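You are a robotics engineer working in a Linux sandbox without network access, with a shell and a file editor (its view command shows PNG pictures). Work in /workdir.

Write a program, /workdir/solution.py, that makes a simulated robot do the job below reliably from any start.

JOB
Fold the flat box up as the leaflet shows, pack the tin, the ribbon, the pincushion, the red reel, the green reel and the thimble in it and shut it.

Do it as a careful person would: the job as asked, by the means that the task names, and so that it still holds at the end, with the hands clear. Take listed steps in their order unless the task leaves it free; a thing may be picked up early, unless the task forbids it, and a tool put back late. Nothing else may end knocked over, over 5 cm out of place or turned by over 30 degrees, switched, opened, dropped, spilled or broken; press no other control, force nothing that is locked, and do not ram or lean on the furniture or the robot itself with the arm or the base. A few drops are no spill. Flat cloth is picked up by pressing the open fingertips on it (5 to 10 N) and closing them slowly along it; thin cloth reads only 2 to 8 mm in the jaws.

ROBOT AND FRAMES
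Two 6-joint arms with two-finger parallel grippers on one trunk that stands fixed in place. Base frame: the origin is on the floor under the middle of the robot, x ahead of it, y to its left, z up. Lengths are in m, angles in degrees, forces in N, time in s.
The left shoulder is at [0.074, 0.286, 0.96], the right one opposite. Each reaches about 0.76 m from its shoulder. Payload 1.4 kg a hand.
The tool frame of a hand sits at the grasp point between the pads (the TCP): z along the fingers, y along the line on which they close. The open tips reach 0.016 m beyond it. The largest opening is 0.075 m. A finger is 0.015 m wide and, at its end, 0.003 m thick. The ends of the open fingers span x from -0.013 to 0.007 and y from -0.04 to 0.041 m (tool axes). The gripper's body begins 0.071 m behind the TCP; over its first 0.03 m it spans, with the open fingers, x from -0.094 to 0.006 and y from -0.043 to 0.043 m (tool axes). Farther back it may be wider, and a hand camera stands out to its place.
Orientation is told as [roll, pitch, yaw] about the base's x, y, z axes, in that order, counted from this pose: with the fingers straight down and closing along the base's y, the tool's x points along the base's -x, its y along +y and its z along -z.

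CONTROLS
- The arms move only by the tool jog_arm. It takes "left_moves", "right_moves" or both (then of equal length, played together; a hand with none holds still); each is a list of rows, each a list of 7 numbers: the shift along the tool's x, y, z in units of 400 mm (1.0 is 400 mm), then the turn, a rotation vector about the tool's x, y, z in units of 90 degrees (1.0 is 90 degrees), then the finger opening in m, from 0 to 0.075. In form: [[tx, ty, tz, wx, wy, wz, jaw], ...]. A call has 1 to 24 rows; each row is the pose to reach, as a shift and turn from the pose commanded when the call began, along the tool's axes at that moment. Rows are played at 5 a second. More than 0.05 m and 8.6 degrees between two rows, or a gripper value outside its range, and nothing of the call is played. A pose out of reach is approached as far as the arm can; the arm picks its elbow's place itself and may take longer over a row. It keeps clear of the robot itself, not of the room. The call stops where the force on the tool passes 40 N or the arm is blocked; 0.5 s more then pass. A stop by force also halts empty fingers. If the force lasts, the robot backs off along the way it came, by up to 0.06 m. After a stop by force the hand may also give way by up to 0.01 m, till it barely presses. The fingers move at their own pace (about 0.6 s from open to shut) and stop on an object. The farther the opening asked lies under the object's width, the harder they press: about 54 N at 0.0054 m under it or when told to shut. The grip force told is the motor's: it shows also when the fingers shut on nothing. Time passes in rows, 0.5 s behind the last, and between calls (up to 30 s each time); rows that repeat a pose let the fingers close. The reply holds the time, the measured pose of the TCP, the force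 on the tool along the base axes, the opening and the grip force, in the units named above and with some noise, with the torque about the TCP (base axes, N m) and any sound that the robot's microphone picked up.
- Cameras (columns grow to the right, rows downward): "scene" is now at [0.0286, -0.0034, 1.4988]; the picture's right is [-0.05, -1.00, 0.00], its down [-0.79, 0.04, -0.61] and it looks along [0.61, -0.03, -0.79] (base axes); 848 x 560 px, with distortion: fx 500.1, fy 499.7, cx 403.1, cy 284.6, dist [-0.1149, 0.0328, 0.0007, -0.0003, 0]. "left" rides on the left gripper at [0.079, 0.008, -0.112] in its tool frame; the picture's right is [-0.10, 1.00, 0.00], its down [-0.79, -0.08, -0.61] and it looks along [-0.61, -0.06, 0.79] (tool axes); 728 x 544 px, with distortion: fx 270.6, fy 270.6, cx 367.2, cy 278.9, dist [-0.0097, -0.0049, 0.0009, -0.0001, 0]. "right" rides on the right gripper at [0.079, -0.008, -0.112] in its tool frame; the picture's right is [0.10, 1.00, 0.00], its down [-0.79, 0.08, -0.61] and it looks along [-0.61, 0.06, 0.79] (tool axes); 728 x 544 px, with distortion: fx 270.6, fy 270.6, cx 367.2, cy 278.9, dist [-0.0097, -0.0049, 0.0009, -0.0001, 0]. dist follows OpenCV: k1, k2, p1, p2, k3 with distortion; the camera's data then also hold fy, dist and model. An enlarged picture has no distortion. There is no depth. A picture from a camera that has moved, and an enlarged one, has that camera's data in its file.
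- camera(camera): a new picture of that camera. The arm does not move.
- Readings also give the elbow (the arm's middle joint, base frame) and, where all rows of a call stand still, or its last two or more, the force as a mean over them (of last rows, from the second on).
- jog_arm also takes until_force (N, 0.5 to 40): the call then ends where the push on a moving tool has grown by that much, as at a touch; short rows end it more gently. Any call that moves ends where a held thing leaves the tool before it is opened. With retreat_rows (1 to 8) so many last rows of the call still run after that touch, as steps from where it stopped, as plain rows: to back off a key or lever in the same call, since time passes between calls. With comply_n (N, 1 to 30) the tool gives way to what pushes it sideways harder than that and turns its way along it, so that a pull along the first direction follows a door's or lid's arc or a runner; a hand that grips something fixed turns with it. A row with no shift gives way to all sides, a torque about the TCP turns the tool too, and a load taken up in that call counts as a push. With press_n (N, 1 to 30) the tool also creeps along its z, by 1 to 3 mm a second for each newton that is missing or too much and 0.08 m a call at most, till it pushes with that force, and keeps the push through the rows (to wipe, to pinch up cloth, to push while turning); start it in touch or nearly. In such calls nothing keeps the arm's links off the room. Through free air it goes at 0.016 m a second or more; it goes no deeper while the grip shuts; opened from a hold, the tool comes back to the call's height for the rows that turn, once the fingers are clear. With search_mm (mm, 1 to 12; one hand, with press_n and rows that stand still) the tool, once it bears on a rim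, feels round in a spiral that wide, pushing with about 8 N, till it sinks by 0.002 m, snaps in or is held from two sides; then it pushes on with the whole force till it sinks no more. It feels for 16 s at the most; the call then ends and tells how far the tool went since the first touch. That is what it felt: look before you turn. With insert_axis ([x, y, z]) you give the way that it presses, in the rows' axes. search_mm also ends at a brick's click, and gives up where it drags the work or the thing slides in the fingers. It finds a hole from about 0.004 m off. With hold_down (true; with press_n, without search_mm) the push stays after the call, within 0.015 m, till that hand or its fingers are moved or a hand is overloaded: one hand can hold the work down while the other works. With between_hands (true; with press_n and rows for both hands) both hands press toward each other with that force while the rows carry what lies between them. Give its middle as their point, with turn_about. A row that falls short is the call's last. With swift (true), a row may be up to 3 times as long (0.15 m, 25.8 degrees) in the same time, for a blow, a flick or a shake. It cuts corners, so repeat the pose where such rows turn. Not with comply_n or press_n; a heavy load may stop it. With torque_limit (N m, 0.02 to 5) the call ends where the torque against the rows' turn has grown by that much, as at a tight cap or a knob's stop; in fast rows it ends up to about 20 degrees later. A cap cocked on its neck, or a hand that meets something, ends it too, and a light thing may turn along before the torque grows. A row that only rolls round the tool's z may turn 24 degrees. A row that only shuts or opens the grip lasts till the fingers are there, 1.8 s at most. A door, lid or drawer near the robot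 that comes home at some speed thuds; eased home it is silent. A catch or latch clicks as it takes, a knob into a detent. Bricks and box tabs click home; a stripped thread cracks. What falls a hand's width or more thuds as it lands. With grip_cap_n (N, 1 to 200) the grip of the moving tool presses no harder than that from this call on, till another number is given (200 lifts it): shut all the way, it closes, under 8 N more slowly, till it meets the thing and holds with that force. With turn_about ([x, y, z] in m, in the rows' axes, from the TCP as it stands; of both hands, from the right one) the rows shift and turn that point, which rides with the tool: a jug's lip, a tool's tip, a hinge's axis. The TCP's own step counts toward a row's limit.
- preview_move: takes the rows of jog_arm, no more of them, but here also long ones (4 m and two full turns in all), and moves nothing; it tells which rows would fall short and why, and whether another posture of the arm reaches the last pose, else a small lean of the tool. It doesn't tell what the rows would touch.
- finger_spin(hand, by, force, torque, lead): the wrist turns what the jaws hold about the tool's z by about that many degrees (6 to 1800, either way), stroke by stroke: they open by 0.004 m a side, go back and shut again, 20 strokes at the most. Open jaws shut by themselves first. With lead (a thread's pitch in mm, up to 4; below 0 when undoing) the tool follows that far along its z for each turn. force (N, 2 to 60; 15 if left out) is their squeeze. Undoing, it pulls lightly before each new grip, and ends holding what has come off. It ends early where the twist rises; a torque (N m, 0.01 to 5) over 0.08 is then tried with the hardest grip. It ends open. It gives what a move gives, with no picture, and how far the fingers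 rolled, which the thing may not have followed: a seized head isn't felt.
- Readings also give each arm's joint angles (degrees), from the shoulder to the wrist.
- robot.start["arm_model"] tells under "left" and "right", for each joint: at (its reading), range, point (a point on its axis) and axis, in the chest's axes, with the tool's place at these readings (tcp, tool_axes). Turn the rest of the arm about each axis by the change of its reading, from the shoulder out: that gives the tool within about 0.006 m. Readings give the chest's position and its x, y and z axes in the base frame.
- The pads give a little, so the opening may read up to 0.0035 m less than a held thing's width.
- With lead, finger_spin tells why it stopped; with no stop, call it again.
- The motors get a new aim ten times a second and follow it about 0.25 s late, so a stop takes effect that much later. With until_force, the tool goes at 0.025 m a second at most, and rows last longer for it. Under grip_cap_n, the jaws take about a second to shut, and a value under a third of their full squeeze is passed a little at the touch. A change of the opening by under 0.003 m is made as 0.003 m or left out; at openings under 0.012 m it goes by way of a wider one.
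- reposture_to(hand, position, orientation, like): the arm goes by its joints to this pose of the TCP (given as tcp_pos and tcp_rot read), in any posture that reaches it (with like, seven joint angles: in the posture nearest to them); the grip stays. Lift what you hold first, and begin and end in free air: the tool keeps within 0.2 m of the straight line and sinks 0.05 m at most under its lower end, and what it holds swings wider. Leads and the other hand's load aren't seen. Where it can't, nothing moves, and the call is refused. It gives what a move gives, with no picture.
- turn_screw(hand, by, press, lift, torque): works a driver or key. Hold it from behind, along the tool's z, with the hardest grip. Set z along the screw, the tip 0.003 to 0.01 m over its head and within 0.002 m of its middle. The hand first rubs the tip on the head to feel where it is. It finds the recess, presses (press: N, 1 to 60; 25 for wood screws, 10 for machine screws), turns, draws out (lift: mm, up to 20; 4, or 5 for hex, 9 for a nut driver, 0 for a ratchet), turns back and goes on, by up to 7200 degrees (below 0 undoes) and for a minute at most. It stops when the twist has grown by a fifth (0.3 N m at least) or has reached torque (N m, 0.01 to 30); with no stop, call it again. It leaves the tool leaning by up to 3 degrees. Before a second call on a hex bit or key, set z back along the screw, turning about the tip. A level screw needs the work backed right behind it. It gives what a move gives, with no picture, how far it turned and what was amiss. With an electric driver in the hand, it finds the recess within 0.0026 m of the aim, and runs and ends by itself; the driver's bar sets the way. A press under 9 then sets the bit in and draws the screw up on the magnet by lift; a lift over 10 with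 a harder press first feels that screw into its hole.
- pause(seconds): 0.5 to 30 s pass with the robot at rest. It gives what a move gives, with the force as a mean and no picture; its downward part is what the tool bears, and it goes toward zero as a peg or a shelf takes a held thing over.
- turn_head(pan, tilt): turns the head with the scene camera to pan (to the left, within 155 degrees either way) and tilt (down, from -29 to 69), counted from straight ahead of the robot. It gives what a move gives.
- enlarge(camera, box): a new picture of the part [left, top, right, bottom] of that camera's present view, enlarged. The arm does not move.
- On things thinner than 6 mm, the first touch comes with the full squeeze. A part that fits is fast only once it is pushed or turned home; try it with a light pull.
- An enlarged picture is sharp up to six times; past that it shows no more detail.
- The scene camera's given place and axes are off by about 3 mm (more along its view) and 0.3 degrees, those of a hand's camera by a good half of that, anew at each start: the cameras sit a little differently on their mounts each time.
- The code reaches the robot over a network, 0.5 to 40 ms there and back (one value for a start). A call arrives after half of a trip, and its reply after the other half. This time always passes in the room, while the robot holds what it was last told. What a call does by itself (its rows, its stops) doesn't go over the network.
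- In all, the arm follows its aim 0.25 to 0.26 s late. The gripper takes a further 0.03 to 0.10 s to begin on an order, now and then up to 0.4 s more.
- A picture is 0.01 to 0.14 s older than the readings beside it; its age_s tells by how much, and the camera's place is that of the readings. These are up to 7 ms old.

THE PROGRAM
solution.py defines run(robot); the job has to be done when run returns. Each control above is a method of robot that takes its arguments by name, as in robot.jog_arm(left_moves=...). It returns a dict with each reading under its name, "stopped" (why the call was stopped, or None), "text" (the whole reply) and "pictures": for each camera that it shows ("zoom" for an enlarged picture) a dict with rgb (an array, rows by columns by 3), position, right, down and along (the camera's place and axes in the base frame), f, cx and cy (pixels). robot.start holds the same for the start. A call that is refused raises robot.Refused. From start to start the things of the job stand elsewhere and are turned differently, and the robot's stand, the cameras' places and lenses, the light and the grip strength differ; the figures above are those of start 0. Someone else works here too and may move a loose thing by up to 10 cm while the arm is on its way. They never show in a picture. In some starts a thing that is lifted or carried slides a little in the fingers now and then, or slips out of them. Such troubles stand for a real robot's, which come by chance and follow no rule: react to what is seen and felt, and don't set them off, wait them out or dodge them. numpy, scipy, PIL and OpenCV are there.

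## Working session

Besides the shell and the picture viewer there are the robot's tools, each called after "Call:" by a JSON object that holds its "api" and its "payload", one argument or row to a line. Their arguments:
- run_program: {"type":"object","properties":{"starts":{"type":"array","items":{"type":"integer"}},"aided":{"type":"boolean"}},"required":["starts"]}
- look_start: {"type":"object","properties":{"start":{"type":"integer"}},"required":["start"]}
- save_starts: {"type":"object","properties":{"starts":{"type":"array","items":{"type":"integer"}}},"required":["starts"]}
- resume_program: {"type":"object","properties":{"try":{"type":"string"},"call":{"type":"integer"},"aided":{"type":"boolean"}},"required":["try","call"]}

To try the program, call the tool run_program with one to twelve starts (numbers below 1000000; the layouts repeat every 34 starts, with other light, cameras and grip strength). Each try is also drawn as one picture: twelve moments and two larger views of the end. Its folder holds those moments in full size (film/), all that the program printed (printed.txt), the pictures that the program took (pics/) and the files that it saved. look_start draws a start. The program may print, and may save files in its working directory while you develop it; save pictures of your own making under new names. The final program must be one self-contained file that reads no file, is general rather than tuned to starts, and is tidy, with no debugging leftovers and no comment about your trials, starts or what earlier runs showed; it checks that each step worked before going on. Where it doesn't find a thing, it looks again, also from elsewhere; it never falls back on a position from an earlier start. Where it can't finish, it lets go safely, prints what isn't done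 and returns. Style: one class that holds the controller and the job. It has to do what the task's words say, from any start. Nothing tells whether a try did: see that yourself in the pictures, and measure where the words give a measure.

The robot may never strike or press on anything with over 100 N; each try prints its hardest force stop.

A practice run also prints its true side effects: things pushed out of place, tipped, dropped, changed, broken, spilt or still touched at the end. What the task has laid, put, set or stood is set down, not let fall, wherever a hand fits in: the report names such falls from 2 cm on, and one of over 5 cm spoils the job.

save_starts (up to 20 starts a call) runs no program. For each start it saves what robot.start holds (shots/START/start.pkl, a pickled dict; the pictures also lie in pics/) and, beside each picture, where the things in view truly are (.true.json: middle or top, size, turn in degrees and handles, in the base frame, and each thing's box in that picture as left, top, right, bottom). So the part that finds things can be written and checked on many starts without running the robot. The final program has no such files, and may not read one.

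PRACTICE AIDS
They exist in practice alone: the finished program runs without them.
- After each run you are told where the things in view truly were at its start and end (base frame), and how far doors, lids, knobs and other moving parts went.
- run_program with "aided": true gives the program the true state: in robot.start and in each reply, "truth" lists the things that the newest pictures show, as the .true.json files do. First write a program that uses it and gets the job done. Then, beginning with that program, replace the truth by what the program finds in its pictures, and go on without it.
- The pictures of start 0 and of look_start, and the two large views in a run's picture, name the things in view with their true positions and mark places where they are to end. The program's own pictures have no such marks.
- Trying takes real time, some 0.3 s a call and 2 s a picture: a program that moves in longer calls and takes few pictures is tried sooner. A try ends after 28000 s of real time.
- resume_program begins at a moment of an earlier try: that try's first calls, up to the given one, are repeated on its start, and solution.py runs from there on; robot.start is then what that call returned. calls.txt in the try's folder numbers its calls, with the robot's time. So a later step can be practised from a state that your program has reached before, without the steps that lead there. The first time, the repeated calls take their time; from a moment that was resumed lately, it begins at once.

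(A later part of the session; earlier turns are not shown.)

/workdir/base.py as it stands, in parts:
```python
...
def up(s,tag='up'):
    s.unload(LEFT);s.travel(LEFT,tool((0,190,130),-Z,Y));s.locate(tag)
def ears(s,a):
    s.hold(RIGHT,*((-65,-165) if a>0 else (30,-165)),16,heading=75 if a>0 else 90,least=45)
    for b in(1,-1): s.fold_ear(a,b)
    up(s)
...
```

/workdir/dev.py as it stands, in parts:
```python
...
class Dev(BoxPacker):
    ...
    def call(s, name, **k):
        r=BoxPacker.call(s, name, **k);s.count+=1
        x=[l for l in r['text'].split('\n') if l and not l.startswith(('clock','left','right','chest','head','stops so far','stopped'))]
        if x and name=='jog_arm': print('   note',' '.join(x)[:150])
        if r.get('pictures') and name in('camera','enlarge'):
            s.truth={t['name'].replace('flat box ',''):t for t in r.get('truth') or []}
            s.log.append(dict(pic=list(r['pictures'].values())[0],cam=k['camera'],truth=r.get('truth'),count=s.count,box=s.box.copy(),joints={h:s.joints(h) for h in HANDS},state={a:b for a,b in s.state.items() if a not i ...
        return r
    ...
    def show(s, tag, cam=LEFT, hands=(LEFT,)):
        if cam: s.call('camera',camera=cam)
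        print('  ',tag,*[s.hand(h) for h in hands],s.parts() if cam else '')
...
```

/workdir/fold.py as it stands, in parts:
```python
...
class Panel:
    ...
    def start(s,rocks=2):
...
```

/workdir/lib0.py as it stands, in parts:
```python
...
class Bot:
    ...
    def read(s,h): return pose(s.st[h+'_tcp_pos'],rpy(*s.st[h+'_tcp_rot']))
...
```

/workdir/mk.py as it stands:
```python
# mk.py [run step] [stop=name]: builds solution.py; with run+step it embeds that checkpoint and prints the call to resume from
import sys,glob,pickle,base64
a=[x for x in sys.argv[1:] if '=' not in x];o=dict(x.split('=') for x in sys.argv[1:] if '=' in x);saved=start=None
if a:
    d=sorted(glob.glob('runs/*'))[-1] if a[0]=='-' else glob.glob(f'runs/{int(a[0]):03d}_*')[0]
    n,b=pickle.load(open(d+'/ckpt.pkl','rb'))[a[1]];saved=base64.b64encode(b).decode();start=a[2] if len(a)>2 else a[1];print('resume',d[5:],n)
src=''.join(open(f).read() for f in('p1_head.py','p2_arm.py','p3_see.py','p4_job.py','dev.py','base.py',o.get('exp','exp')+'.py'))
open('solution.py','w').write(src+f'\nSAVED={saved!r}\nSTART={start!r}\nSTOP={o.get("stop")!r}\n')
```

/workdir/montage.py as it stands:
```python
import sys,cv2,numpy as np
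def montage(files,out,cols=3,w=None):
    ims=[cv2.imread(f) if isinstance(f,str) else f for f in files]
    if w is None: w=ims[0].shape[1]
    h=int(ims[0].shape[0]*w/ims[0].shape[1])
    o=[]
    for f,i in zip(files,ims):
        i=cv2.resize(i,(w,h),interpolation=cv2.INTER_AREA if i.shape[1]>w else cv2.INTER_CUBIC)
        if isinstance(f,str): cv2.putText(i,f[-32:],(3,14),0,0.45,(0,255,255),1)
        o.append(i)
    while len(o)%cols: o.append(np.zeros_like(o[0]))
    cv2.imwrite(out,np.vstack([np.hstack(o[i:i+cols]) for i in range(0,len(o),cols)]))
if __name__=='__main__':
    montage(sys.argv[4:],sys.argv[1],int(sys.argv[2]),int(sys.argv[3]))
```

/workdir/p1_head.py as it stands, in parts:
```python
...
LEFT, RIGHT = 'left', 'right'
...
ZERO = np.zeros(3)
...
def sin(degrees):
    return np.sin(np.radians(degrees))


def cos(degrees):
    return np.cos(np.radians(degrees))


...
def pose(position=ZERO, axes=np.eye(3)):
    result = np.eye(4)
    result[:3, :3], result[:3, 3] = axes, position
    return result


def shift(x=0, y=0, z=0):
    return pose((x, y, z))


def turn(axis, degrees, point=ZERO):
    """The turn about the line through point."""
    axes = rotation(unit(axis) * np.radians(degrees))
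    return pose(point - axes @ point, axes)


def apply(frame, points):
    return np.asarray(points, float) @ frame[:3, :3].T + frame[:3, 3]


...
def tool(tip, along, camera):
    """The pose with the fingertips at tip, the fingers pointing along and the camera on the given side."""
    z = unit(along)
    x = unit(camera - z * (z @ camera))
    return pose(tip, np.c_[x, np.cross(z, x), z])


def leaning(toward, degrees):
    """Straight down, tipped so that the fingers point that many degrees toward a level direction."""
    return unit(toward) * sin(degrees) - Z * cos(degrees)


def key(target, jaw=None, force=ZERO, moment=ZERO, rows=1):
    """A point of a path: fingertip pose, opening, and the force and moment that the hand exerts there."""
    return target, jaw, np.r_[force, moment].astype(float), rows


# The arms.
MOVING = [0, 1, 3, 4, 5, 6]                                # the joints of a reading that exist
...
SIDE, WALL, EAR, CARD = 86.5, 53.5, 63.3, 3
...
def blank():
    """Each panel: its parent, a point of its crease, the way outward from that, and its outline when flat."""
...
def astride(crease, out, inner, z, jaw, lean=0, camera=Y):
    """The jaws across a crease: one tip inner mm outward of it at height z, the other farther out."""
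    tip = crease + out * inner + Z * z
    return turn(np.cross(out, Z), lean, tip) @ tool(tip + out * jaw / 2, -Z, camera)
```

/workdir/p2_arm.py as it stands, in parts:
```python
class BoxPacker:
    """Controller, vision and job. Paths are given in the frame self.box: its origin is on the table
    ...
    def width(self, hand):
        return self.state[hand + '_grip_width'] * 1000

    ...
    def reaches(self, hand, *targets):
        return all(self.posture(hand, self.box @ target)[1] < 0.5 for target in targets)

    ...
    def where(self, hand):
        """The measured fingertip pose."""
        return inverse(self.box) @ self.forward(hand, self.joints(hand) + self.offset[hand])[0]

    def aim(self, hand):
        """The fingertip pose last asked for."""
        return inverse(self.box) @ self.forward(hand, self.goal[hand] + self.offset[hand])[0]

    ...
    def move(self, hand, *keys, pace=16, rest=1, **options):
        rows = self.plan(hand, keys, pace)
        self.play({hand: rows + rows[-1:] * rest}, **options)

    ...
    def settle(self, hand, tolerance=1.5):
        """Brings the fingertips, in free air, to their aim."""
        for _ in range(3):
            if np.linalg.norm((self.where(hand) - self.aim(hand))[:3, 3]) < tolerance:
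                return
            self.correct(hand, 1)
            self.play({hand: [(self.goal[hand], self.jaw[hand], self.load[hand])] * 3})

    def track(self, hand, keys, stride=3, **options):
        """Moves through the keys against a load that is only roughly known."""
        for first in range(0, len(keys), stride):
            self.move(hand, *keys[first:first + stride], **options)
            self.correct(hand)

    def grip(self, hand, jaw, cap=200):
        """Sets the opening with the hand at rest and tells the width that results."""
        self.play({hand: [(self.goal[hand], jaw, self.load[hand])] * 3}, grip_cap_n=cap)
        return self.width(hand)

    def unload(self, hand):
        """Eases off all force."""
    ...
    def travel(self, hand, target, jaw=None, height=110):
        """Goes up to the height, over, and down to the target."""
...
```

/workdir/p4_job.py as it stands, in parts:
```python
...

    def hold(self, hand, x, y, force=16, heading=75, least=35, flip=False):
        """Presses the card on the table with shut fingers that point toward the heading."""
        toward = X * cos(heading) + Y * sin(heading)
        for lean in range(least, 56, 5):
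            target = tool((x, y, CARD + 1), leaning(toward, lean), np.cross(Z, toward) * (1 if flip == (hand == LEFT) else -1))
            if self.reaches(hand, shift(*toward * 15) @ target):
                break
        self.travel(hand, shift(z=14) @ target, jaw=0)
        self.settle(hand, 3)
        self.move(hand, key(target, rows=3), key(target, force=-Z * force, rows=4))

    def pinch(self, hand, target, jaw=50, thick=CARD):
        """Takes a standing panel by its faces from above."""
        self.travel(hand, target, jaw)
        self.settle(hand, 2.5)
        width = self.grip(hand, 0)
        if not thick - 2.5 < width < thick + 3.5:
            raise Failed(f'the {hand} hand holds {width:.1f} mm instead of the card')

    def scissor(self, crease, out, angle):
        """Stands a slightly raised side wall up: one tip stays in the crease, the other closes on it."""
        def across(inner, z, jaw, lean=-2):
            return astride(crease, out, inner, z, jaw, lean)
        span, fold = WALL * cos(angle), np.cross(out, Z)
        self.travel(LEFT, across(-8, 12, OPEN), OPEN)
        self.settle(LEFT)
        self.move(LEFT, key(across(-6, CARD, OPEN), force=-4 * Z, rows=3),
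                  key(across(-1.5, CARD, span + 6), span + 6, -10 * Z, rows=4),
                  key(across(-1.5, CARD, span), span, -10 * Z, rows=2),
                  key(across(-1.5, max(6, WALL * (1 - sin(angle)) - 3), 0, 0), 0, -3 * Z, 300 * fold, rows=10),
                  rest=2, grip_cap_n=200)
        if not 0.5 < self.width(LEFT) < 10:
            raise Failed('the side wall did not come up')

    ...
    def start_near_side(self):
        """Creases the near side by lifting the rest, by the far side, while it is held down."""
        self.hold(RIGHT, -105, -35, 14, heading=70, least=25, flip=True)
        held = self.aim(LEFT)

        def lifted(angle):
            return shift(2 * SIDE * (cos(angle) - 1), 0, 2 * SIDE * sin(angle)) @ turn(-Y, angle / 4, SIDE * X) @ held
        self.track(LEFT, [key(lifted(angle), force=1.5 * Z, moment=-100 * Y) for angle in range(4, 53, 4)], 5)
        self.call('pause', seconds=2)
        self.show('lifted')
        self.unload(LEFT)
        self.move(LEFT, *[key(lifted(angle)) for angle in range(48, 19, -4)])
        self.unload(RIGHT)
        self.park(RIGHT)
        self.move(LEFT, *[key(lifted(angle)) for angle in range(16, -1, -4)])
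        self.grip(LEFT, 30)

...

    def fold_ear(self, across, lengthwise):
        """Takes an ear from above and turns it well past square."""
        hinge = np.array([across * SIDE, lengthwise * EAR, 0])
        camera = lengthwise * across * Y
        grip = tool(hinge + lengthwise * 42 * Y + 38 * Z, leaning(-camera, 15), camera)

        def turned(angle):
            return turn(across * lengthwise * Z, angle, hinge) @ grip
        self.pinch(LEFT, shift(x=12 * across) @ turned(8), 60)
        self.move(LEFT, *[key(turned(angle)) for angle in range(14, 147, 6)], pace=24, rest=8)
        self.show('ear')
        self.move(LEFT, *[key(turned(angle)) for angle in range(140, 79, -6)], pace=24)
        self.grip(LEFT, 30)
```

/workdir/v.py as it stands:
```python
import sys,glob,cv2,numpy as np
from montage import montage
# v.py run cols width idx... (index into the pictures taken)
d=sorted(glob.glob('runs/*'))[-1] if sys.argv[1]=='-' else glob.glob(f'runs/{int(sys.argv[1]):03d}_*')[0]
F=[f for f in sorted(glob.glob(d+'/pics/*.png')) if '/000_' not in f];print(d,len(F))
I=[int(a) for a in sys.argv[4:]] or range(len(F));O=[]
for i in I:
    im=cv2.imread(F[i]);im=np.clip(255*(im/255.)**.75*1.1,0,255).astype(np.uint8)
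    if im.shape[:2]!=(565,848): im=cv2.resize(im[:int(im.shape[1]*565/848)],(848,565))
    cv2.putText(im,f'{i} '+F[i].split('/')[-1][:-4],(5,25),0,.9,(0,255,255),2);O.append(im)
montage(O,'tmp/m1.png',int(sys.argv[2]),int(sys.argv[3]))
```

View /workdir/tmp/m1.png

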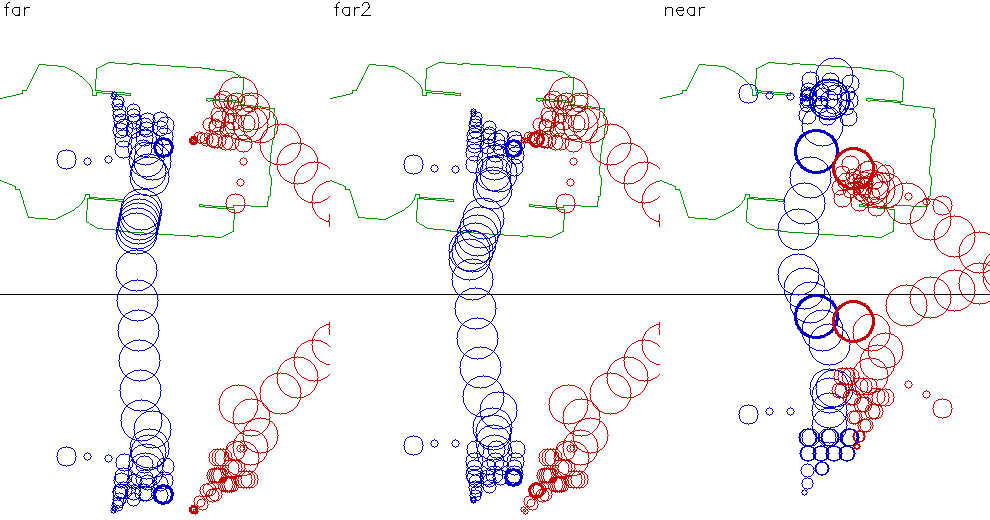

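```bash
cd /workdir && python3 - <<'E'
s=open('p4_job.py').read()
s=s.replace("heading=75, least=35, flip=False):","heading=75, least=35, flip=False, height=110):").replace("self.travel(hand, shift(z=14) @ target, jaw=0)","self.travel(hand, shift(z=14) @ target, 0, height)")
s=s.replace("self.hold(RIGHT, -105, -35, 14, heading=70, least=25, flip=True)","self.unload(RIGHT)\n        self.move(RIGHT, key(shift(y=-70, z=40) @ self.aim(RIGHT)))\n        self.hold(RIGHT, -105, -35, 14, heading=70, least=35, flip=True, height=30)")
open('p4_job.py','w').write(s)
E
python3 mk.py 29 far stop=ears && python3 dry.py
```

```text
resume 029_start19 55
  far      hands 36/60 plate 94/55/r low 19/60/l far 593/59 card 999/0 
  far2     hands 19/72 plate 49/72/l low 23/72/l far 594/68 card 999/0 
  near     hands 30/77 plate 16/90/r low 41/81/r far 532/94 card 999/0 !!
  near2    hands 479/97 plate 55/97/l low 60/98/l far 469/101 card 999/0 
  over     hands 66/114 plate 64/106/l low 50/105/r far 469/106 card 999/0 
```

Call:
{"api": "resume_program", "payload": {
  "try": "029_start19",
  "call": 55,
  "aided": true
}}

```text
start 19: the program ran to its end; ended at 227 s after 70 calls; force stops 1, the hardest at 40 N; side effects: none; picture: runs/031_start19/film.png
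truly, at the start (base frame, m): flat box middle [0.356, 0.097, 0.741], turned -3.0 degrees; tin middle [0.455, -0.147, 0.75], turned -59.0 degrees; flat box inside top [0.356, 0.099, 0.743], turned -3.0 degrees; ribbon middle [0.536, -0.123, 0.75], turned -149.0 degrees; pincushion middle [0.611, -0.041, 0.754], turned -13.0 degrees; red reel middle [0.578, -0.215, 0.755], turned -128.0 degrees; green reel middle [0.695, -0.074, 0.755], turned -25.0 degrees; thimble middle [0.322, -0.168, 0.751], turned -140.0 degrees; flat box left side middle [0.243, 0.103, 0.741], turned to -0.0 degrees (shut 90.0, open 0.0); flat box back wall middle [0.361, 0.19, 0.741], turned to -0.0 degrees (shut 90.0, open 0.0); flat box left back ear middle [0.249, 0.196, 0.741], turned to 0.0 degrees (shut 90.0, open 0.0); flat box front wall middle [0.351, 0.004, 0.741], turned to -0.0 degrees (shut 90.0, open 0.0); flat box left front ear middle [0.238, 0.011, 0.741], turned to -0.0 degrees (shut 90.0, open 0.0); flat box wall top middle [0.349, -0.026, 0.741], turned to -0.0 degrees (shut 90.0, open 0.0); flat box right side middle [0.469, 0.091, 0.741], turned to -0.0 degrees (shut 90.0, open 0.0); flat box inner wall middle [0.347, -0.055, 0.741], turned to -0.0 degrees (shut 90.0, open 0.0)
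truly, at the end (base frame, m): flat box middle [0.428, 0.196, 0.742], turned -3.0 degrees; tin middle [0.455, -0.147, 0.75], turned -59.0 degrees; flat box inside top [0.429, 0.198, 0.743], turned -3.0 degrees; ribbon middle [0.536, -0.123, 0.75], turned -149.0 degrees; pincushion middle [0.611, -0.041, 0.754], turned -13.0 degrees; red reel middle [0.578, -0.215, 0.755], turned -128.0 degrees; green reel middle [0.695, -0.074, 0.755], turned -25.0 degrees; thimble middle [0.322, -0.168, 0.751], turned -140.0 degrees; flat box left side middle [0.316, 0.201, 0.749], turned to 16.1 degrees (shut 90.0, open 0.0); flat box left back ear middle [0.321, 0.294, 0.749], turned to 0.0 degrees (shut 90.0, open 0.0); flat box left front ear middle [0.312, 0.109, 0.749], turned to 1.0 degrees (shut 90.0, open 0.0); flat box back wall middle [0.433, 0.289, 0.742], turned to 0.0 degrees (shut 90.0, open 0.0); flat box left lid wing middle [0.336, 0.385, 0.742], turned to 1.3 degrees (shut 90.0, open 0.0); flat box front wall middle [0.424, 0.103, 0.742], turned to 0.0 degrees (shut 90.0, open 0.0); flat box wall top middle [0.423, 0.073, 0.742], turned to 0.1 degrees (shut 90.0, open 0.0); flat box lid middle [0.437, 0.377, 0.742], turned to -0.0 degrees (shut 90.0, open 0.0)
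truly, parts that move: flat box left side turns from 90 (shut) to 0 (open) degrees: -0 at the start, -0 to 37.7 on the way, 16.1 at the end; flat box back wall turns from 90 (shut) to 0 (open) degrees: -0 at the start, -1.2 to 3.1 on the way, 0 at the end; flat box left back ear turns from 90 (shut) to 0 (open) degrees: 0 at the start, 0 to 0.1 on the way, 0 at the end; flat box front wall turns from 90 (shut) to 0 (open) degrees: -0 at the start, -0 to 1.1 on the way, 0 at the end; flat box left front ear turns from 90 (shut) to 0 (open) degrees: -0 at the start, -0 to 2.5 on the way, 1 at the end; flat box wall top turns from 90 (shut) to 0 (open) degrees: -0 at the start, -0 to 0.1 on the way, 0.1 at the end; flat box right side turns from 90 (shut) to 0 (open) degrees: -0 at the start, -0 to 137.3 on the way, 82.8 at the end; flat box inner wall turns from 90 (shut) to 0 (open) degrees: -0 at the start, -0 to -0 on the way, 0 at the end
# far 55 t88
   shut l(122,88,-0.3) e(8,-4,-4) w0.0 f(0,1,15) 
   shut l(118,87,-0.9) e(3,-5,-5) w0.0 f(-1,-1,18) 
   shut l(115,91,-1.8) e(0,-1,-5) w46.4 f(-3,0,16) 
   top l(99,92,23.8) e(-2,-0,0) w46.4 f(-1,0,8) rs=53 box(2,0,1 y-1 t0)
   back l(112,93,10.5) e(1,1,-1) w46.4 f(-3,1,2) rs=21 box(2,0,1 y-1 t0)
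   out l(110,92,66.3) e(-2,-0,1) w56.0 f(-9,1,1) rs=21 box(2,0,1 y-1 t0)
# far2 83 t145
   scissor l(99,41,33.1) e(14,1,1) w7.4 f(7,-1,3) rs=75 rfe=-18 box(1,-1,1 y0 t0)
   over l(65,43,27.8) e(5,3,12) w8.6 f(-2,7,26) rs=137 rbe=-6 rfe=-74 box(10,-0,1 y1 t0)
# near 97 t173
   lifted l(21,39,172.4) e(10,-1,5) w2.2 f(5,-0,1) ls=34 rs=61 rbe=-5 lfe=2 bw=3 box(-29,1,76 y-1 t45)
   up rbe=-5 rs=83 box(-3,-7,2 y-1 t0)
# near2 119 t216
FAILED the arm was stopped: stopped in row 16 (left hand): the force on the tool passed its limit at 40 N (the readings are from after the stop); the commanded pose is now the measured one
```

```bash
cd /workdir && python3 v.py - 3 560 0 2 3 4 5 6 && cat runs/031_start19/calls.txt | tail -8 | cut -c1-200
```

```text
runs/031_start19 8
118 215.6 s jog_arm
119 215.6 s camera
120 219.0 s jog_arm
121 220.1 s jog_arm
122 221.2 s jog_arm
123 222.4 s jog_arm
124 225.9 s jog_arm
125 227.2 s reposture_to
```

View /workdir/tmp/m1.png

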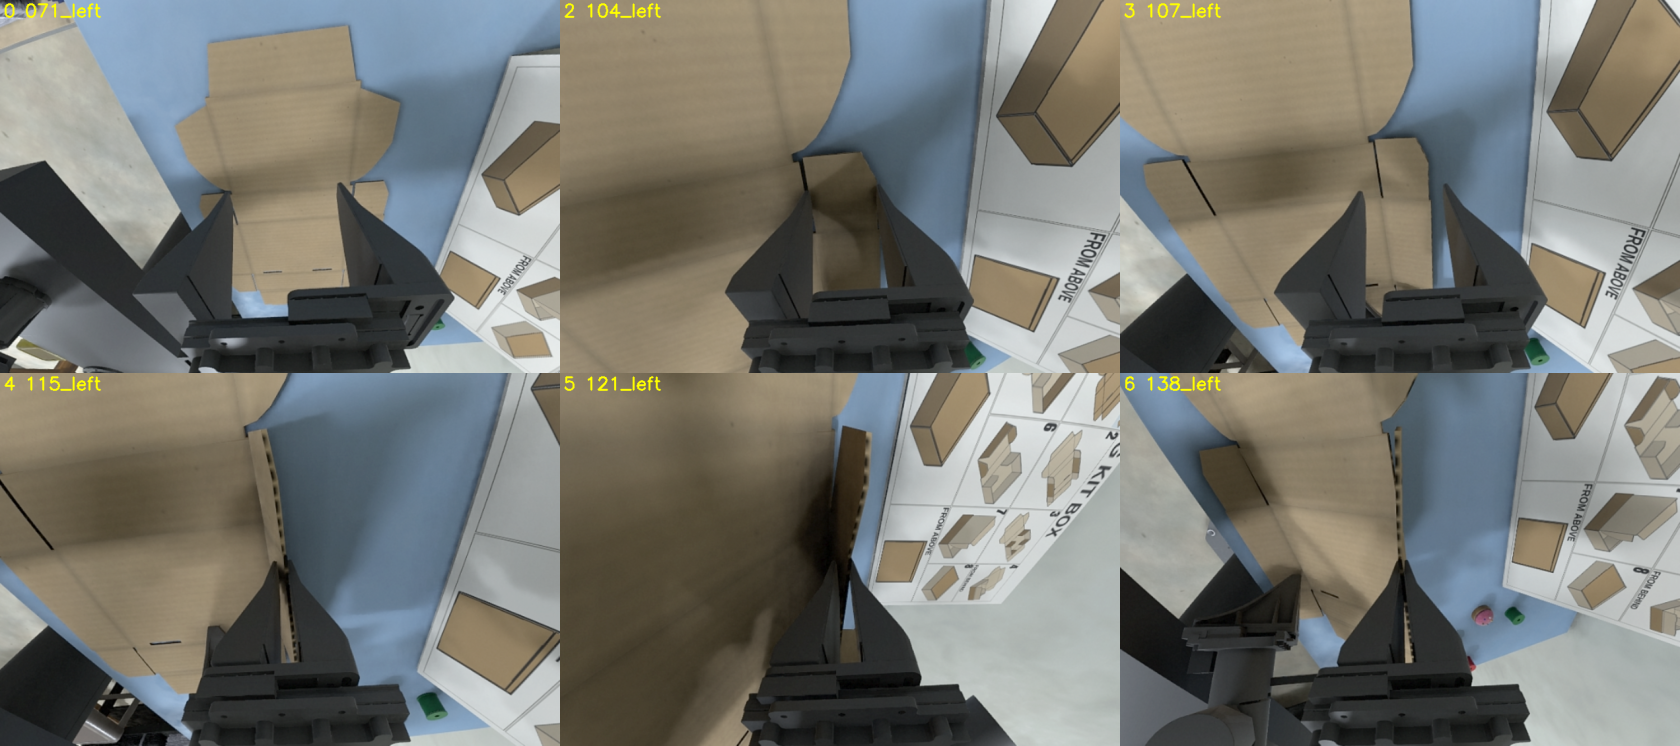

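View /workdir/runs/031_start19/film.png

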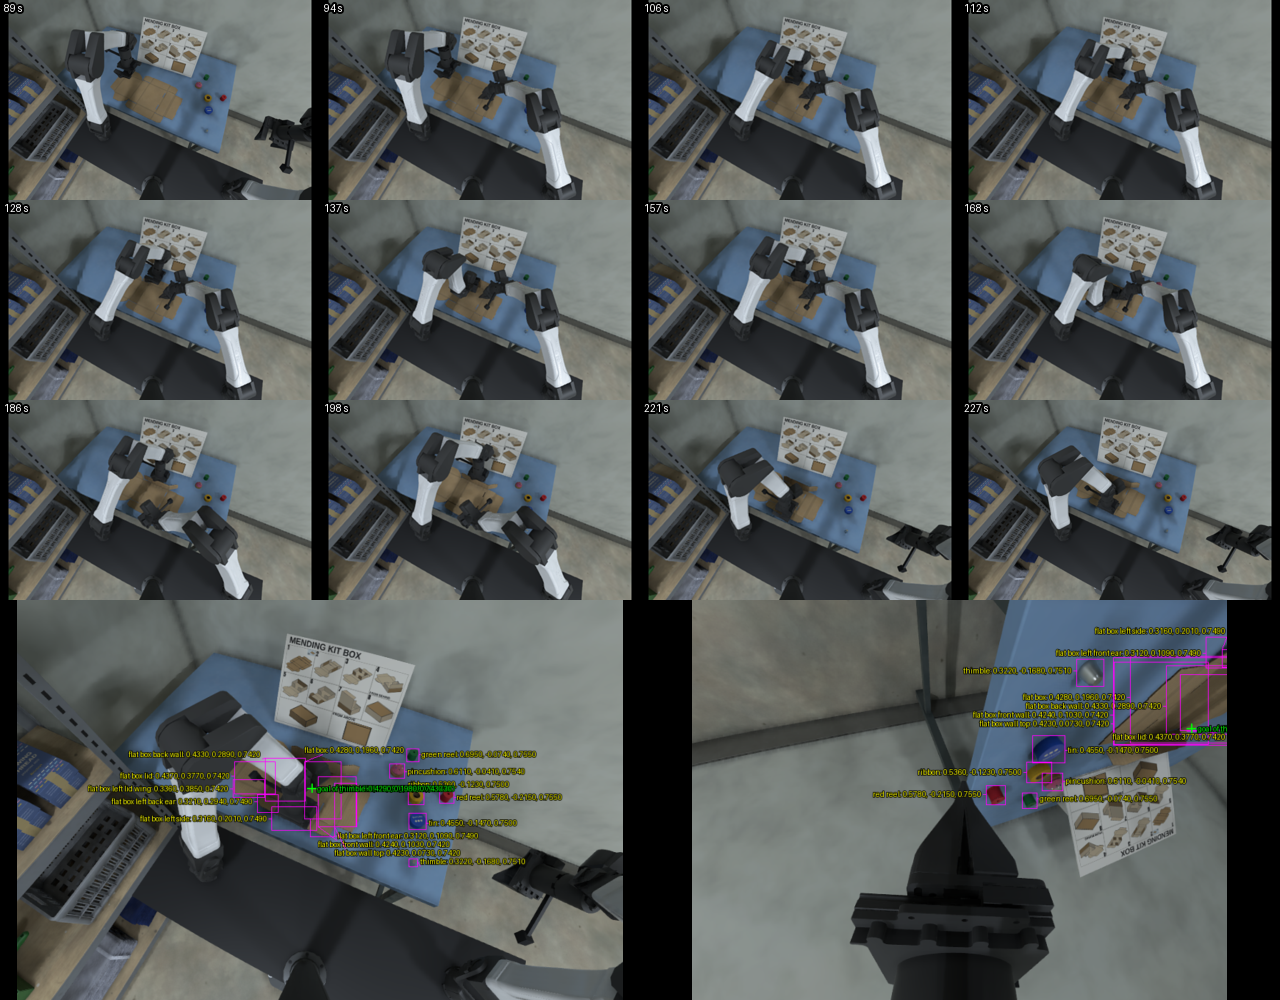

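```bash
cd /workdir
cat > k1.py <<'E'
import pickle,numpy as np
exec(open('p1_head.py').read()+open('p2_arm.py').read())
class Rb: start=pickle.load(open('shots/19/start.pkl','rb'))
K=BoxPacker(Rb)
E
cat > tmp/t1.py <<'E'
exec(open('k1.py').read())
print(np.degrees(K.chain[LEFT]['limits']).round())
for xc,yc,yaw in((400,170,0),(380,170,0),(400,120,0),(420,170,0),(400,170,-15),(400,170,15)):
  K.box=shift(xc,yc,740)@turn(Z,yaw);o=[]
  for sg in(-1,1):
   for cam in(1,-1):
    for tilt in(-20,-9,9):
        crease=np.array([sg*SIDE,92,0]);out=sg*X;m=-1
        for a in range(0,70,3):
            T=turn(np.cross(out,Z),a,crease)@turn(X,tilt,crease)@astride(crease,out,3.5,3,46,0,cam*Y)
            if not K.reaches(LEFT,T):break
            m=a
        o.append(m)
  print(xc,yc,yaw,'near cam+',o[:3],'cam-',o[3:6],'far',o[6:9],o[9:])
E
python3 tmp/t1.py
```

```text
[[-148.  -88.    2.  -88.    2. -118.]
 [ 173.  118.  175.   88.  178.  118.]]
400 170 0 near cam+ [51, 51, 51] cam- [54, 51, 51] far [66, 66, 69] [69, 66, 66]
380 170 0 near cam+ [54, 54, 54] cam- [57, 57, 54] far [63, 63, 69] [66, 63, 63]
400 120 0 near cam+ [51, 51, 48] cam- [57, 54, 48] far [66, 66, 69] [66, 66, 66]
420 170 0 near cam+ [48, 48, 48] cam- [51, 48, 48] far [66, 66, 69] [69, 69, 66]
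400 170 -15 near cam+ [45, 45, 48] cam- [45, 45, 48] far [69, 69, 69] [69, 69, 69]
400 170 15 near cam+ [60, 57, 54] cam- [66, 60, -1] far [60, 66, 69] [60, 60, 66]
```

```bash
cd /workdir && python3 - <<'E'
s=open('p4_job.py').read()
a=s.index("    def hold(");b=s.index("    def pinch(")
s=s[:a]+'''    def hold(self, hand, x, y, force=16, heading=85, least=35, roll=45, height=110):
        """Presses the card on the table with shut fingers that point toward the heading."""
        toward = X * cos(heading) + Y * sin(heading)
        for lean in range(least, 56, 5):
            axes = (tool(ZERO, leaning(toward, lean), -toward) @ turn(Z, roll))[:3, :3]
            target = pose((x, y, CARD + bulge(axes, Z)), axes)
            if self.reaches(hand, shift(*toward * 15) @ target):
                break
        self.travel(hand, shift(z=14) @ target, 0, height)
        self.settle(hand, 3)
        self.move(hand, key(target, rows=3), key(target, force=-Z * force, rows=4))

'''+s[b:]
open('p4_job.py','w').write(s)
s=open('p1_head.py').read()
s=s.replace('''# The arms.''','''def bulge(axes, direction):
    """How far the shut fingertips stand out from their middle in a direction."""
    return np.abs(direction @ axes) @ [7.5, 2.5, 0]


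# The arms.''')
open('p1_head.py','w').write(s)
E
cat > e2.py <<'E'
def trial(s,sg,tilt,N,lean,cap=30,slow=0):
    out=sg*X;crease=np.array([sg*SIDE,92,0]);fold=np.cross(out,Z)
    def T(z): return turn(X,tilt,crease+Z*z)@astride(crease,out,-5,z+7.5*sin(abs(tilt)),66,lean)
    s.travel(LEFT,T(12),66,height=25);s.settle(LEFT)
    s.move(LEFT,key(T(CARD),force=-5*Z,rows=3),key(T(CARD),force=-N*Z,moment=150*fold,rows=3))
    L=lambda w:'x%.0f z%.1f l%.1f'%(w[0,3]*sg,w[2,3],sg*np.degrees(np.arcsin(w[0,2])));a=L(s.where(LEFT))
    if slow: s.move(LEFT,key(T(CARD),40,-N*Z,150*fold,rows=slow),rest=2,grip_cap_n=cap);wd=s.width(LEFT)
    else: wd=s.grip(LEFT,0,cap)
    print(sg,tilt,N,lean,slow,a,'-> w%.1f'%wd,L(s.where(LEFT)))
    if 5<wd<44: s.call('camera',camera=LEFT)
    s.jaw[LEFT]=wd;s.move(LEFT,key(s.where(LEFT),wd,rows=2),key(shift(x=3*sg)@s.where(LEFT),wd+6,rows=2),key(shift(x=3*sg,z=25)@s.where(LEFT),rows=4))
def trials(s):
    s.hold(RIGHT,0,-45)
    for sg in(1,-1):
        for k in ((9,16,-2),(9,16,-1),(9,16,0),(9,16,1),(20,16,-2),(20,16,-1),(20,16,0),(20,12,-1),(-12,16,-1),(9,16,-1,30,10)):
            try: trial(s,sg,*k)
            except Failed as e: print(k,str(e)[:30]);s.move(LEFT,key(shift(z=25)@s.where(LEFT),rows=4))
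        up(s)
STEPS=[('far',trials)]
E
python3 mk.py 29 far exp=e2 && python3 dry.py
```

```text
resume 029_start19 55
  far      hands 15/78 plate 70/155/l low 31/78/l far 598/101 card 999/0 
```

Call:
{"api": "resume_program", "payload": {
  "try": "029_start19",
  "call": 55,
  "aided": true
}}

```text
start 19: the program ran to its end; ended at 246 s after 85 calls; force stops 1, the hardest at 44 N; side effects: none; picture: runs/032_start19/film.png
truly, at the start (base frame, m): flat box middle [0.356, 0.097, 0.741], turned -3.0 degrees; tin middle [0.455, -0.147, 0.75], turned -59.0 degrees; flat box inside top [0.356, 0.099, 0.743], turned -3.0 degrees; ribbon middle [0.536, -0.123, 0.75], turned -149.0 degrees; pincushion middle [0.611, -0.041, 0.754], turned -13.0 degrees; red reel middle [0.578, -0.215, 0.755], turned -128.0 degrees; green reel middle [0.695, -0.074, 0.755], turned -25.0 degrees; thimble middle [0.322, -0.168, 0.751], turned -140.0 degrees; flat box left side middle [0.243, 0.103, 0.741], turned to -0.0 degrees (shut 90.0, open 0.0); flat box back wall middle [0.361, 0.19, 0.741], turned to -0.0 degrees (shut 90.0, open 0.0); flat box left back ear middle [0.249, 0.196, 0.741], turned to 0.0 degrees (shut 90.0, open 0.0); flat box front wall middle [0.351, 0.004, 0.741], turned to -0.0 degrees (shut 90.0, open 0.0); flat box left front ear middle [0.238, 0.011, 0.741], turned to -0.0 degrees (shut 90.0, open 0.0); flat box wall top middle [0.349, -0.026, 0.741], turned to -0.0 degrees (shut 90.0, open 0.0); flat box right side middle [0.469, 0.091, 0.741], turned to -0.0 degrees (shut 90.0, open 0.0); flat box inner wall middle [0.347, -0.055, 0.741], turned to -0.0 degrees (shut 90.0, open 0.0)
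truly, at the end (base frame, m): flat box middle [0.397, 0.206, 0.742], turned 0.0 degrees; flat box inside top [0.397, 0.208, 0.743], turned 0.0 degrees; pincushion middle [0.611, -0.041, 0.754], turned -13.0 degrees; green reel middle [0.695, -0.074, 0.755], turned -25.0 degrees; thimble middle [0.322, -0.168, 0.751], turned -140.0 degrees; flat box left back ear middle [0.283, 0.299, 0.743], turned to 1.1 degrees (shut 90.0, open 0.0); flat box front wall middle [0.397, 0.113, 0.742], turned to 0.6 degrees (shut 90.0, open 0.0); flat box wall top middle [0.397, 0.083, 0.742], turned to 0.0 degrees (shut 90.0, open 0.0); flat box left side middle [0.283, 0.206, 0.742], turned to 1.3 degrees (shut 90.0, open 0.0); flat box inner wall middle [0.397, 0.054, 0.742], turned to -0.0 degrees (shut 90.0, open 0.0); flat box left lid wing middle [0.294, 0.39, 0.742], turned to 0.0 degrees (shut 90.0, open 0.0); flat box left front ear middle [0.284, 0.114, 0.743], turned to 0.9 degrees (shut 90.0, open 0.0); flat box back wall middle [0.396, 0.3, 0.742], turned to -0.0 degrees (shut 90.0, open 0.0); flat box right front ear middle [0.51, 0.114, 0.742], turned to 0.9 degrees (shut 90.0, open 0.0); flat box right side middle [0.51, 0.207, 0.742], turned to -0.0 degrees (shut 90.0, open 0.0); flat box lid middle [0.396, 0.388, 0.742], turned to 0.0 degrees (shut 90.0, open 0.0)
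truly, parts that move: flat box left side turns from 90 (shut) to 0 (open) degrees: -0 at the start, -0 to 1.3 on the way, 1.3 at the end; flat box back wall turns from 90 (shut) to 0 (open) degrees: -0 at the start, -0 to -0 on the way, -0 at the end; flat box left back ear turns from 90 (shut) to 0 (open) degrees: 0 at the start, 0 to 1.1 on the way, 1.1 at the end; flat box front wall turns from 90 (shut) to 0 (open) degrees: -0 at the start, -0 to 0.6 on the way, 0.6 at the end; flat box left front ear turns from 90 (shut) to 0 (open) degrees: -0 at the start, -0 to 0.9 on the way, 0.9 at the end; flat box wall top turns from 90 (shut) to 0 (open) degrees: -0 at the start, -0 to -0 on the way, 0 at the end; flat box right side turns from 90 (shut) to 0 (open) degrees: -0 at the start, -0 to 0.1 on the way, -0 at the end; flat box inner wall turns from 90 (shut) to 0 (open) degrees: -0 at the start, -0 to -0 on the way, -0 at the end
# far 55 t88
1 9 16 -2 0 x109 z-1.3 l-2.7 -> w0.0 x120 z-0.3 l-0.4
1 9 16 -1 0 x110 z-1.5 l-2.1 -> w46.4 x111 z-2.2 l-2.0
1 9 16 0 0 x107 z-1.6 l-1.6 -> w46.4 x105 z-2.3 l-2.1
1 9 16 1 0 x110 z-0.6 l-0.1 -> w0.0 x109 z-0.6 l-0.1
1 20 16 -2 0 x109 z-1.1 l-2.9 -> w0.0 x117 z0.0 l-1.3
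1 20 16 -1 0 x110 z-1.2 l-2.2 -> w0.0 x116 z-0.3 l-0.8
1 20 16 0 0 x110 z-0.5 l-0.8 -> w0.0 x112 z-0.2 l-0.2
1 20 12 -1 0 x110 z-0.6 l-2.0 -> w0.0 x114 z0.5 l-0.8
1 -12 16 -1 0 x110 z-0.2 l-1.8 -> w0.0 x113 z1.0 l-1.2
1 9 16 -1 10 x110 z-1.5 l-2.3 -> w40.0 x103 z-1.5 l-3.7
   up  box(-8,-1,1 y7 t0)
(9, 16, -2) the arm was stopped: stopped i
FAILED the arm was stopped: stopped in row 5 (left hand): the held thing left the tool; the commanded pose is now the measured one
```

```bash
cd /workdir
cp p4_job.py old/p4_slit.py
python3 - <<'E'
s=open('p4_job.py').read()
a=s.index("    def scissor(");b=s.index("    def fold_ear(")
s=s[:a]+'''    def nudge(self, crease, out, width, angle, depth, force, jaw=70, lean=-6, camera=Y):
        """The key at which the outer of the open fingers bears on a panel that stands at the angle:
        on its edge, with the tip depth mm lower, or, when it leans inward, on its face."""
        along, normal = out * cos(angle) + Z * sin(angle), Z * cos(angle) - out * sin(angle)
        hand = turn(np.cross(out, Z), lean) @ tool(ZERO, -Z, camera)
        tip = crease + (Z - normal) * CARD / 2 + along * width
        tip += depth * (hand[:3, 2] if angle < 90 - lean else -along)
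        middle = tip - apply(turn(np.cross(out, Z), lean), out) * jaw / 2
        return key(shift(*middle) @ hand, jaw, force, np.cross(tip - middle, force))

    def lift_edge(self, hand, holder, crease, out, width, push=12, top=66, **posture):
        """Raises a panel that lies flat: one finger presses on its edge and takes it up by friction."""
        def at(angle, force, clear=ZERO, depth=0, rows=1):
            target, jaw, load, _ = self.nudge(crease, out, width, angle, depth, force, **posture)
            return shift(*clear) @ target, jaw, load, rows
        start = at(0, ZERO, 9 * out + 12 * Z)
        self.travel(hand, *start[:2])
        self.settle(hand)
        self.move(holder, key(self.aim(holder), force=push / 2 * out - 22 * Z, rows=2), rest=0)
        self.move(hand, at(0, -4 * Z, 9 * out, rows=4), at(0, -4 * Z - 4 * out, rows=4), at(0, -4 * Z - push * out, rows=4))
        self.show('press', 0)
        keys = []
        for angle in np.r_[1:12:1.5, 12:top + 1:3]:
            along, normal = out * cos(angle) + Z * sin(angle), Z * cos(angle) - out * sin(angle)
            radial = push * np.interp(angle, (25, 60), (1, 0.1))
            keys.append(at(angle, min(angle / 3, 4.5) * normal - radial * along, depth=np.interp(angle, (25, 60), (0, 12))))
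        self.move(hand, *keys[:12])
        self.show('21')
        self.move(hand, *keys[12:])
        self.move(holder, key(self.aim(holder), force=-20 * Z, rows=2), rest=0)
        self.show('top')

    def fold_side(self, sign):
        crease, out = np.array([sign * SIDE, 5, 0]), sign * X
        self.hold(RIGHT, 0, -40, 22, roll=-45 * sign)
        self.lift_edge(LEFT, RIGHT, crease, out, WALL)

    def overfold_side(self, sign):
        crease, out = np.array([sign * SIDE, 5, 0]), sign * X
        keys = []
        for angle in range(72, 151, 6):
            normal = Z * cos(angle) - out * sin(angle)
            force = normal * (200 + 1.2 * angle + 20 * max(0, angle - 132)) / 42
            keys.append(self.nudge(crease + Y * np.interp(angle, (72, 110), (0, 20)), out, WALL, angle, 12, force,
                                   jaw=np.interp(angle, (72, 150), (70, 40)), lean=np.interp(angle, (72, 120), (-6, 0))))
        self.track(LEFT, keys)
        self.call('pause', seconds=3)
        self.show('over')
        self.unload(LEFT)
        self.move(LEFT, *[key(target, jaw) for target, jaw, *_ in keys[-3::-2]])

'''+s[b:]
open('p4_job.py','w').write(s)
E
cat > exp.py <<'E'
STEPS=[('begin',begin),('drags',drags),
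('far',lambda s:s.fold_side(1)),
('far2',lambda s:(s.overfold_side(1),up(s))),
('near',lambda s:s.fold_side(-1)),
('near2',lambda s:(s.overfold_side(-1),up(s))),
('ears',lambda s:ears(s,1)),
('ears2',lambda s:ears(s,-1)),
('fin',fin)]
E
python3 mk.py 29 far stop=ears && python3 dry.py
```

```text
resume 029_start19 55
  far      hands -1/63 plate 94/55/r low 48/57/r far 600/60 card 999/0 !!
  far2     hands -18/70 plate 143/66/r low 48/66/r far 536/66 card 999/0 !!
  near     hands -7/87 plate 54/82/l low 48/78/r far 473/82 card 999/0 !!
  near2    hands -20/94 plate 102/90/l low 58/90/r far 473/99 card 999/0 !!
```

View /workdir/tmp/m1.png

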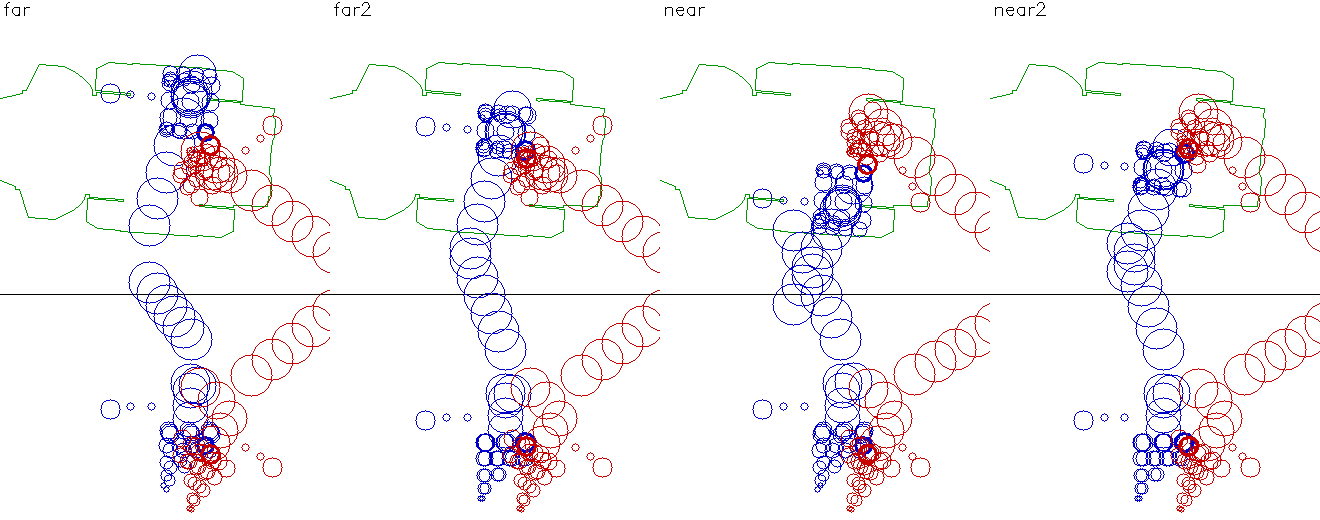

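```bash
cd /workdir && python3 - <<'E'
s=open('p4_job.py').read()
a=s.index("    def nudge(");b=s.index("    def fold_ear(")
s=s[:a]+'''    def side_key(self, sign, angle, push, clear=ZERO, down=0, rows=1):
        """The key at which the outer of the open fingers bears on a side wall that stands at the angle:
        on its edge at first, on its face once it leans inward."""
        def by_angle(*pairs):
            return np.interp(angle, pairs[::2], pairs[1::2])
        out = sign * X
        along, normal = out * cos(angle) + Z * sin(angle), Z * cos(angle) - out * sin(angle)
        jaw, depth = by_angle(30, 70, 66, 30), by_angle(25, 0, 60, 11)
        hand = turn(sign * Y, by_angle(60, 6, 100, 0)) @ turn(X, by_angle(48, 0, 100, -25)) @ tool(ZERO, -Z, Y)
        tip = out * SIDE + Y * by_angle(45, -15, 100, 35) + (Z - normal) * CARD / 2 + along * WALL
        tip -= depth * (Z if angle < 90 else along)
        middle = tip - hand[:3, 1] * (hand[:3, 1] @ out) * jaw / 2
        force = normal * by_angle(0, 0, 13, 4.5, 132, 8, 150, 18) - along * push * by_angle(25, 1, 60, 0.1, 90, 0) - Z * down
        return key(shift(*middle + clear) @ hand, jaw, force, np.cross(tip - middle, force), rows)

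    def fold_side(self, sign, push=12):
        """Raises a side wall from the table: one finger presses on its edge and takes it up by friction."""
        out = sign * X
        self.hold(RIGHT, -10 * sign, -48, 22, least=40, roll=-45 * sign)
        self.travel(LEFT, *self.side_key(sign, 0, 0, 9 * out + 12 * Z)[:2])
        self.settle(LEFT)
        self.move(RIGHT, key(self.aim(RIGHT), force=push / 2 * out - 22 * Z, rows=2), rest=0)
        self.move(LEFT, self.side_key(sign, 0, 0, 9 * out, 4, 4), *[self.side_key(sign, 0, force, ZERO, 4, 4) for force in (4, push)])
        self.show('press', 0)
        self.move(LEFT, *[self.side_key(sign, angle, push) for angle in np.r_[1:12:1.5, 12:22:3]])
        self.show('21')
        self.move(LEFT, *[self.side_key(sign, angle, push) for angle in range(24, 67, 3)])
        self.move(RIGHT, key(self.aim(RIGHT), force=-20 * Z, rows=2), rest=0)
        self.show('top')

    def overfold_side(self, sign):
        keys = [self.side_key(sign, angle, 0) for angle in range(72, 151, 6)]
        self.track(LEFT, keys)
        self.call('pause', seconds=3)
        self.show('over')
        self.unload(LEFT)
        self.move(LEFT, *[key(target, jaw) for target, jaw, *_ in keys[-3::-2]])

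'''+s[b:]
open('p4_job.py','w').write(s)
E
python3 mk.py 29 far stop=ears && python3 dry.py
```

```text
resume 029_start19 55
  far      hands 28/63 plate 94/55/r low 44/57/r far 598/60 card 999/0 
  far2     hands 40/75 plate 130/66/r low 44/66/r far 543/66 card 999/0 
  near     hands 21/87 plate 52/82/l low 44/78/r far 466/82 card 999/0 
  near2    hands 47/94 plate 95/90/l low 50/90/r far 454/99 card 999/0 
```

Call:
{"api": "resume_program", "payload": {
  "try": "029_start19",
  "call": 55,
  "aided": true
}}

```text
start 19: the program ran to its end; ended at 150 s after 33 calls; force stops 1, the hardest at 62 N; side effects: kit box is still touched; kit box left side is still touched; picture: runs/033_start19/film.png
truly, at the start (base frame, m): flat box middle [0.356, 0.097, 0.741], turned -3.0 degrees; tin middle [0.455, -0.147, 0.75], turned -59.0 degrees; flat box inside top [0.356, 0.099, 0.743], turned -3.0 degrees; ribbon middle [0.536, -0.123, 0.75], turned -149.0 degrees; pincushion middle [0.611, -0.041, 0.754], turned -13.0 degrees; red reel middle [0.578, -0.215, 0.755], turned -128.0 degrees; green reel middle [0.695, -0.074, 0.755], turned -25.0 degrees; thimble middle [0.322, -0.168, 0.751], turned -140.0 degrees; flat box left side middle [0.243, 0.103, 0.741], turned to -0.0 degrees (shut 90.0, open 0.0); flat box back wall middle [0.361, 0.19, 0.741], turned to -0.0 degrees (shut 90.0, open 0.0); flat box left back ear middle [0.249, 0.196, 0.741], turned to 0.0 degrees (shut 90.0, open 0.0); flat box front wall middle [0.351, 0.004, 0.741], turned to -0.0 degrees (shut 90.0, open 0.0); flat box left front ear middle [0.238, 0.011, 0.741], turned to -0.0 degrees (shut 90.0, open 0.0); flat box wall top middle [0.349, -0.026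, 0.741], turned to -0.0 degrees (shut 90.0, open 0.0); flat box right side middle [0.469, 0.091, 0.741], turned to -0.0 degrees (shut 90.0, open 0.0); flat box inner wall middle [0.347, -0.055, 0.741], turned to -0.0 degrees (shut 90.0, open 0.0)
truly, at the end (base frame, m): flat box middle [0.401, 0.207, 0.741], turned -4.0 degrees; flat box inside top [0.401, 0.208, 0.743], turned -4.0 degrees; pincushion middle [0.611, -0.041, 0.754], turned -13.0 degrees; green reel middle [0.695, -0.074, 0.755], turned -25.0 degrees; thimble middle [0.322, -0.168, 0.751], turned -140.0 degrees; flat box left side middle [0.288, 0.214, 0.741], turned to -0.0 degrees (shut 90.0, open 0.0); flat box front wall middle [0.395, 0.113, 0.742], turned to 0.0 degrees (shut 90.0, open 0.0); flat box wall top middle [0.393, 0.084, 0.742], turned to -0.0 degrees (shut 90.0, open 0.0); flat box left front ear middle [0.283, 0.122, 0.742], turned to 0.4 degrees (shut 90.0, open 0.0); flat box inner wall middle [0.391, 0.054, 0.742], turned to -0.0 degrees (shut 90.0, open 0.0); flat box left back ear middle [0.294, 0.306, 0.742], turned to 0.4 degrees (shut 90.0, open 0.0); flat box right front ear middle [0.508, 0.107, 0.742], turned to 0.0 degrees (shut 90.0, open 0.0); flat box right side middle [0.514, 0.199, 0.742], turned to 0.0 degrees (shut 90.0, open 0.0); flat box back wall middle [0.407, 0.3, 0.741], turned to -0.0 degrees (shut 90.0, open 0.0); flat box right back ear middle [0.52, 0.292, 0.742], turned to 0.0 degrees (shut 90.0, open 0.0); flat box left lid wing middle [0.312, 0.397, 0.742], turned to 0.0 degrees (shut 90.0, open 0.0)
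truly, parts that move: flat box left side turns from 90 (shut) to 0 (open) degrees: -0 at the start, -0 to -0 on the way, -0 at the end; flat box back wall turns from 90 (shut) to 0 (open) degrees: -0 at the start, -0 to -0 on the way, -0 at the end; flat box left back ear turns from 90 (shut) to 0 (open) degrees: 0 at the start, 0 to 0.4 on the way, 0.4 at the end; flat box front wall turns from 90 (shut) to 0 (open) degrees: -0 at the start, -0 to -0 on the way, 0 at the end; flat box left front ear turns from 90 (shut) to 0 (open) degrees: -0 at the start, -0 to 0.4 on the way, 0.4 at the end; flat box wall top turns from 90 (shut) to 0 (open) degrees: -0 at the start, -0 to -0 on the way, -0 at the end; flat box right side turns from 90 (shut) to 0 (open) degrees: -0 at the start, -0 to -0 on the way, 0 at the end; flat box inner wall turns from 90 (shut) to 0 (open) degrees: -0 at the start, -0 to -0 on the way, -0 at the end
# far 55 t88
   press l(102,-17,3.4) e(-4,-2,-0) w70.7 f(13,-3,4) 
   21 l(59,-8,24.4) e(-43,7,1) w69.4 f(11,-2,-3)  box(1,0,1 y0 t0)
   top l(83,2,45.4) e(-11,-2,5) w30.1 f(7,-2,0)  box(1,0,1 y0 t0)
# far2 70 t118
   over l(9,40,7.0) e(-26,5,-17) w30.1 f(-1,0,6)  box(1,0,1 y0 t0)
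   up  box(1,0,1 y0 t0)
# near 81 t135
FAILED the arm was stopped: stopped in row 15 (left hand): the force on the tool passed its limit at 62 N (the readings are from after the stop); the commanded pose is now the measured one
```

```bash
cd /workdir && tail -9 runs/033_start19/calls.txt | cut -c1-200; ls runs/033_start19 runs/033_start19/film; python3 - <<'E'
import cv2,glob,numpy as np
F=sorted(glob.glob('runs/033_start19/film/*'));print(len(F))
a=cv2.imread(F[-1]);print(a.shape)
P=[f for f in sorted(glob.glob('runs/033_start19/pics/*.png')) if '/000_' not in f];b=cv2.imread(P[0])
cv2.imwrite('tmp/m1.png',np.hstack([cv2.resize(a,(820,544)),b]))
E
```

```text
80 134.6 s jog_arm
81 134.6 s camera
82 136.3 s jog_arm
83 141.7 s jog_arm
84 142.8 s jog_arm
85 144.0 s jog_arm
86 146.3 s jog_arm
87 149.8 s jog_arm
88 150.5 s reposture_to
runs/033_start19:
calls.txt
ckpt.pkl
film
film.png
log.pkl
pics
printed.txt
solution.py

runs/033_start19/film:
00_89s.png
01_94s.png
02_100s.png
03_105s.png
04_113s.png
05_119s.png
06_119s.png
07_128s.png
08_135s.png
09_142s.png
10_150s.png
11_150s.png
12
(400, 640, 3)
```

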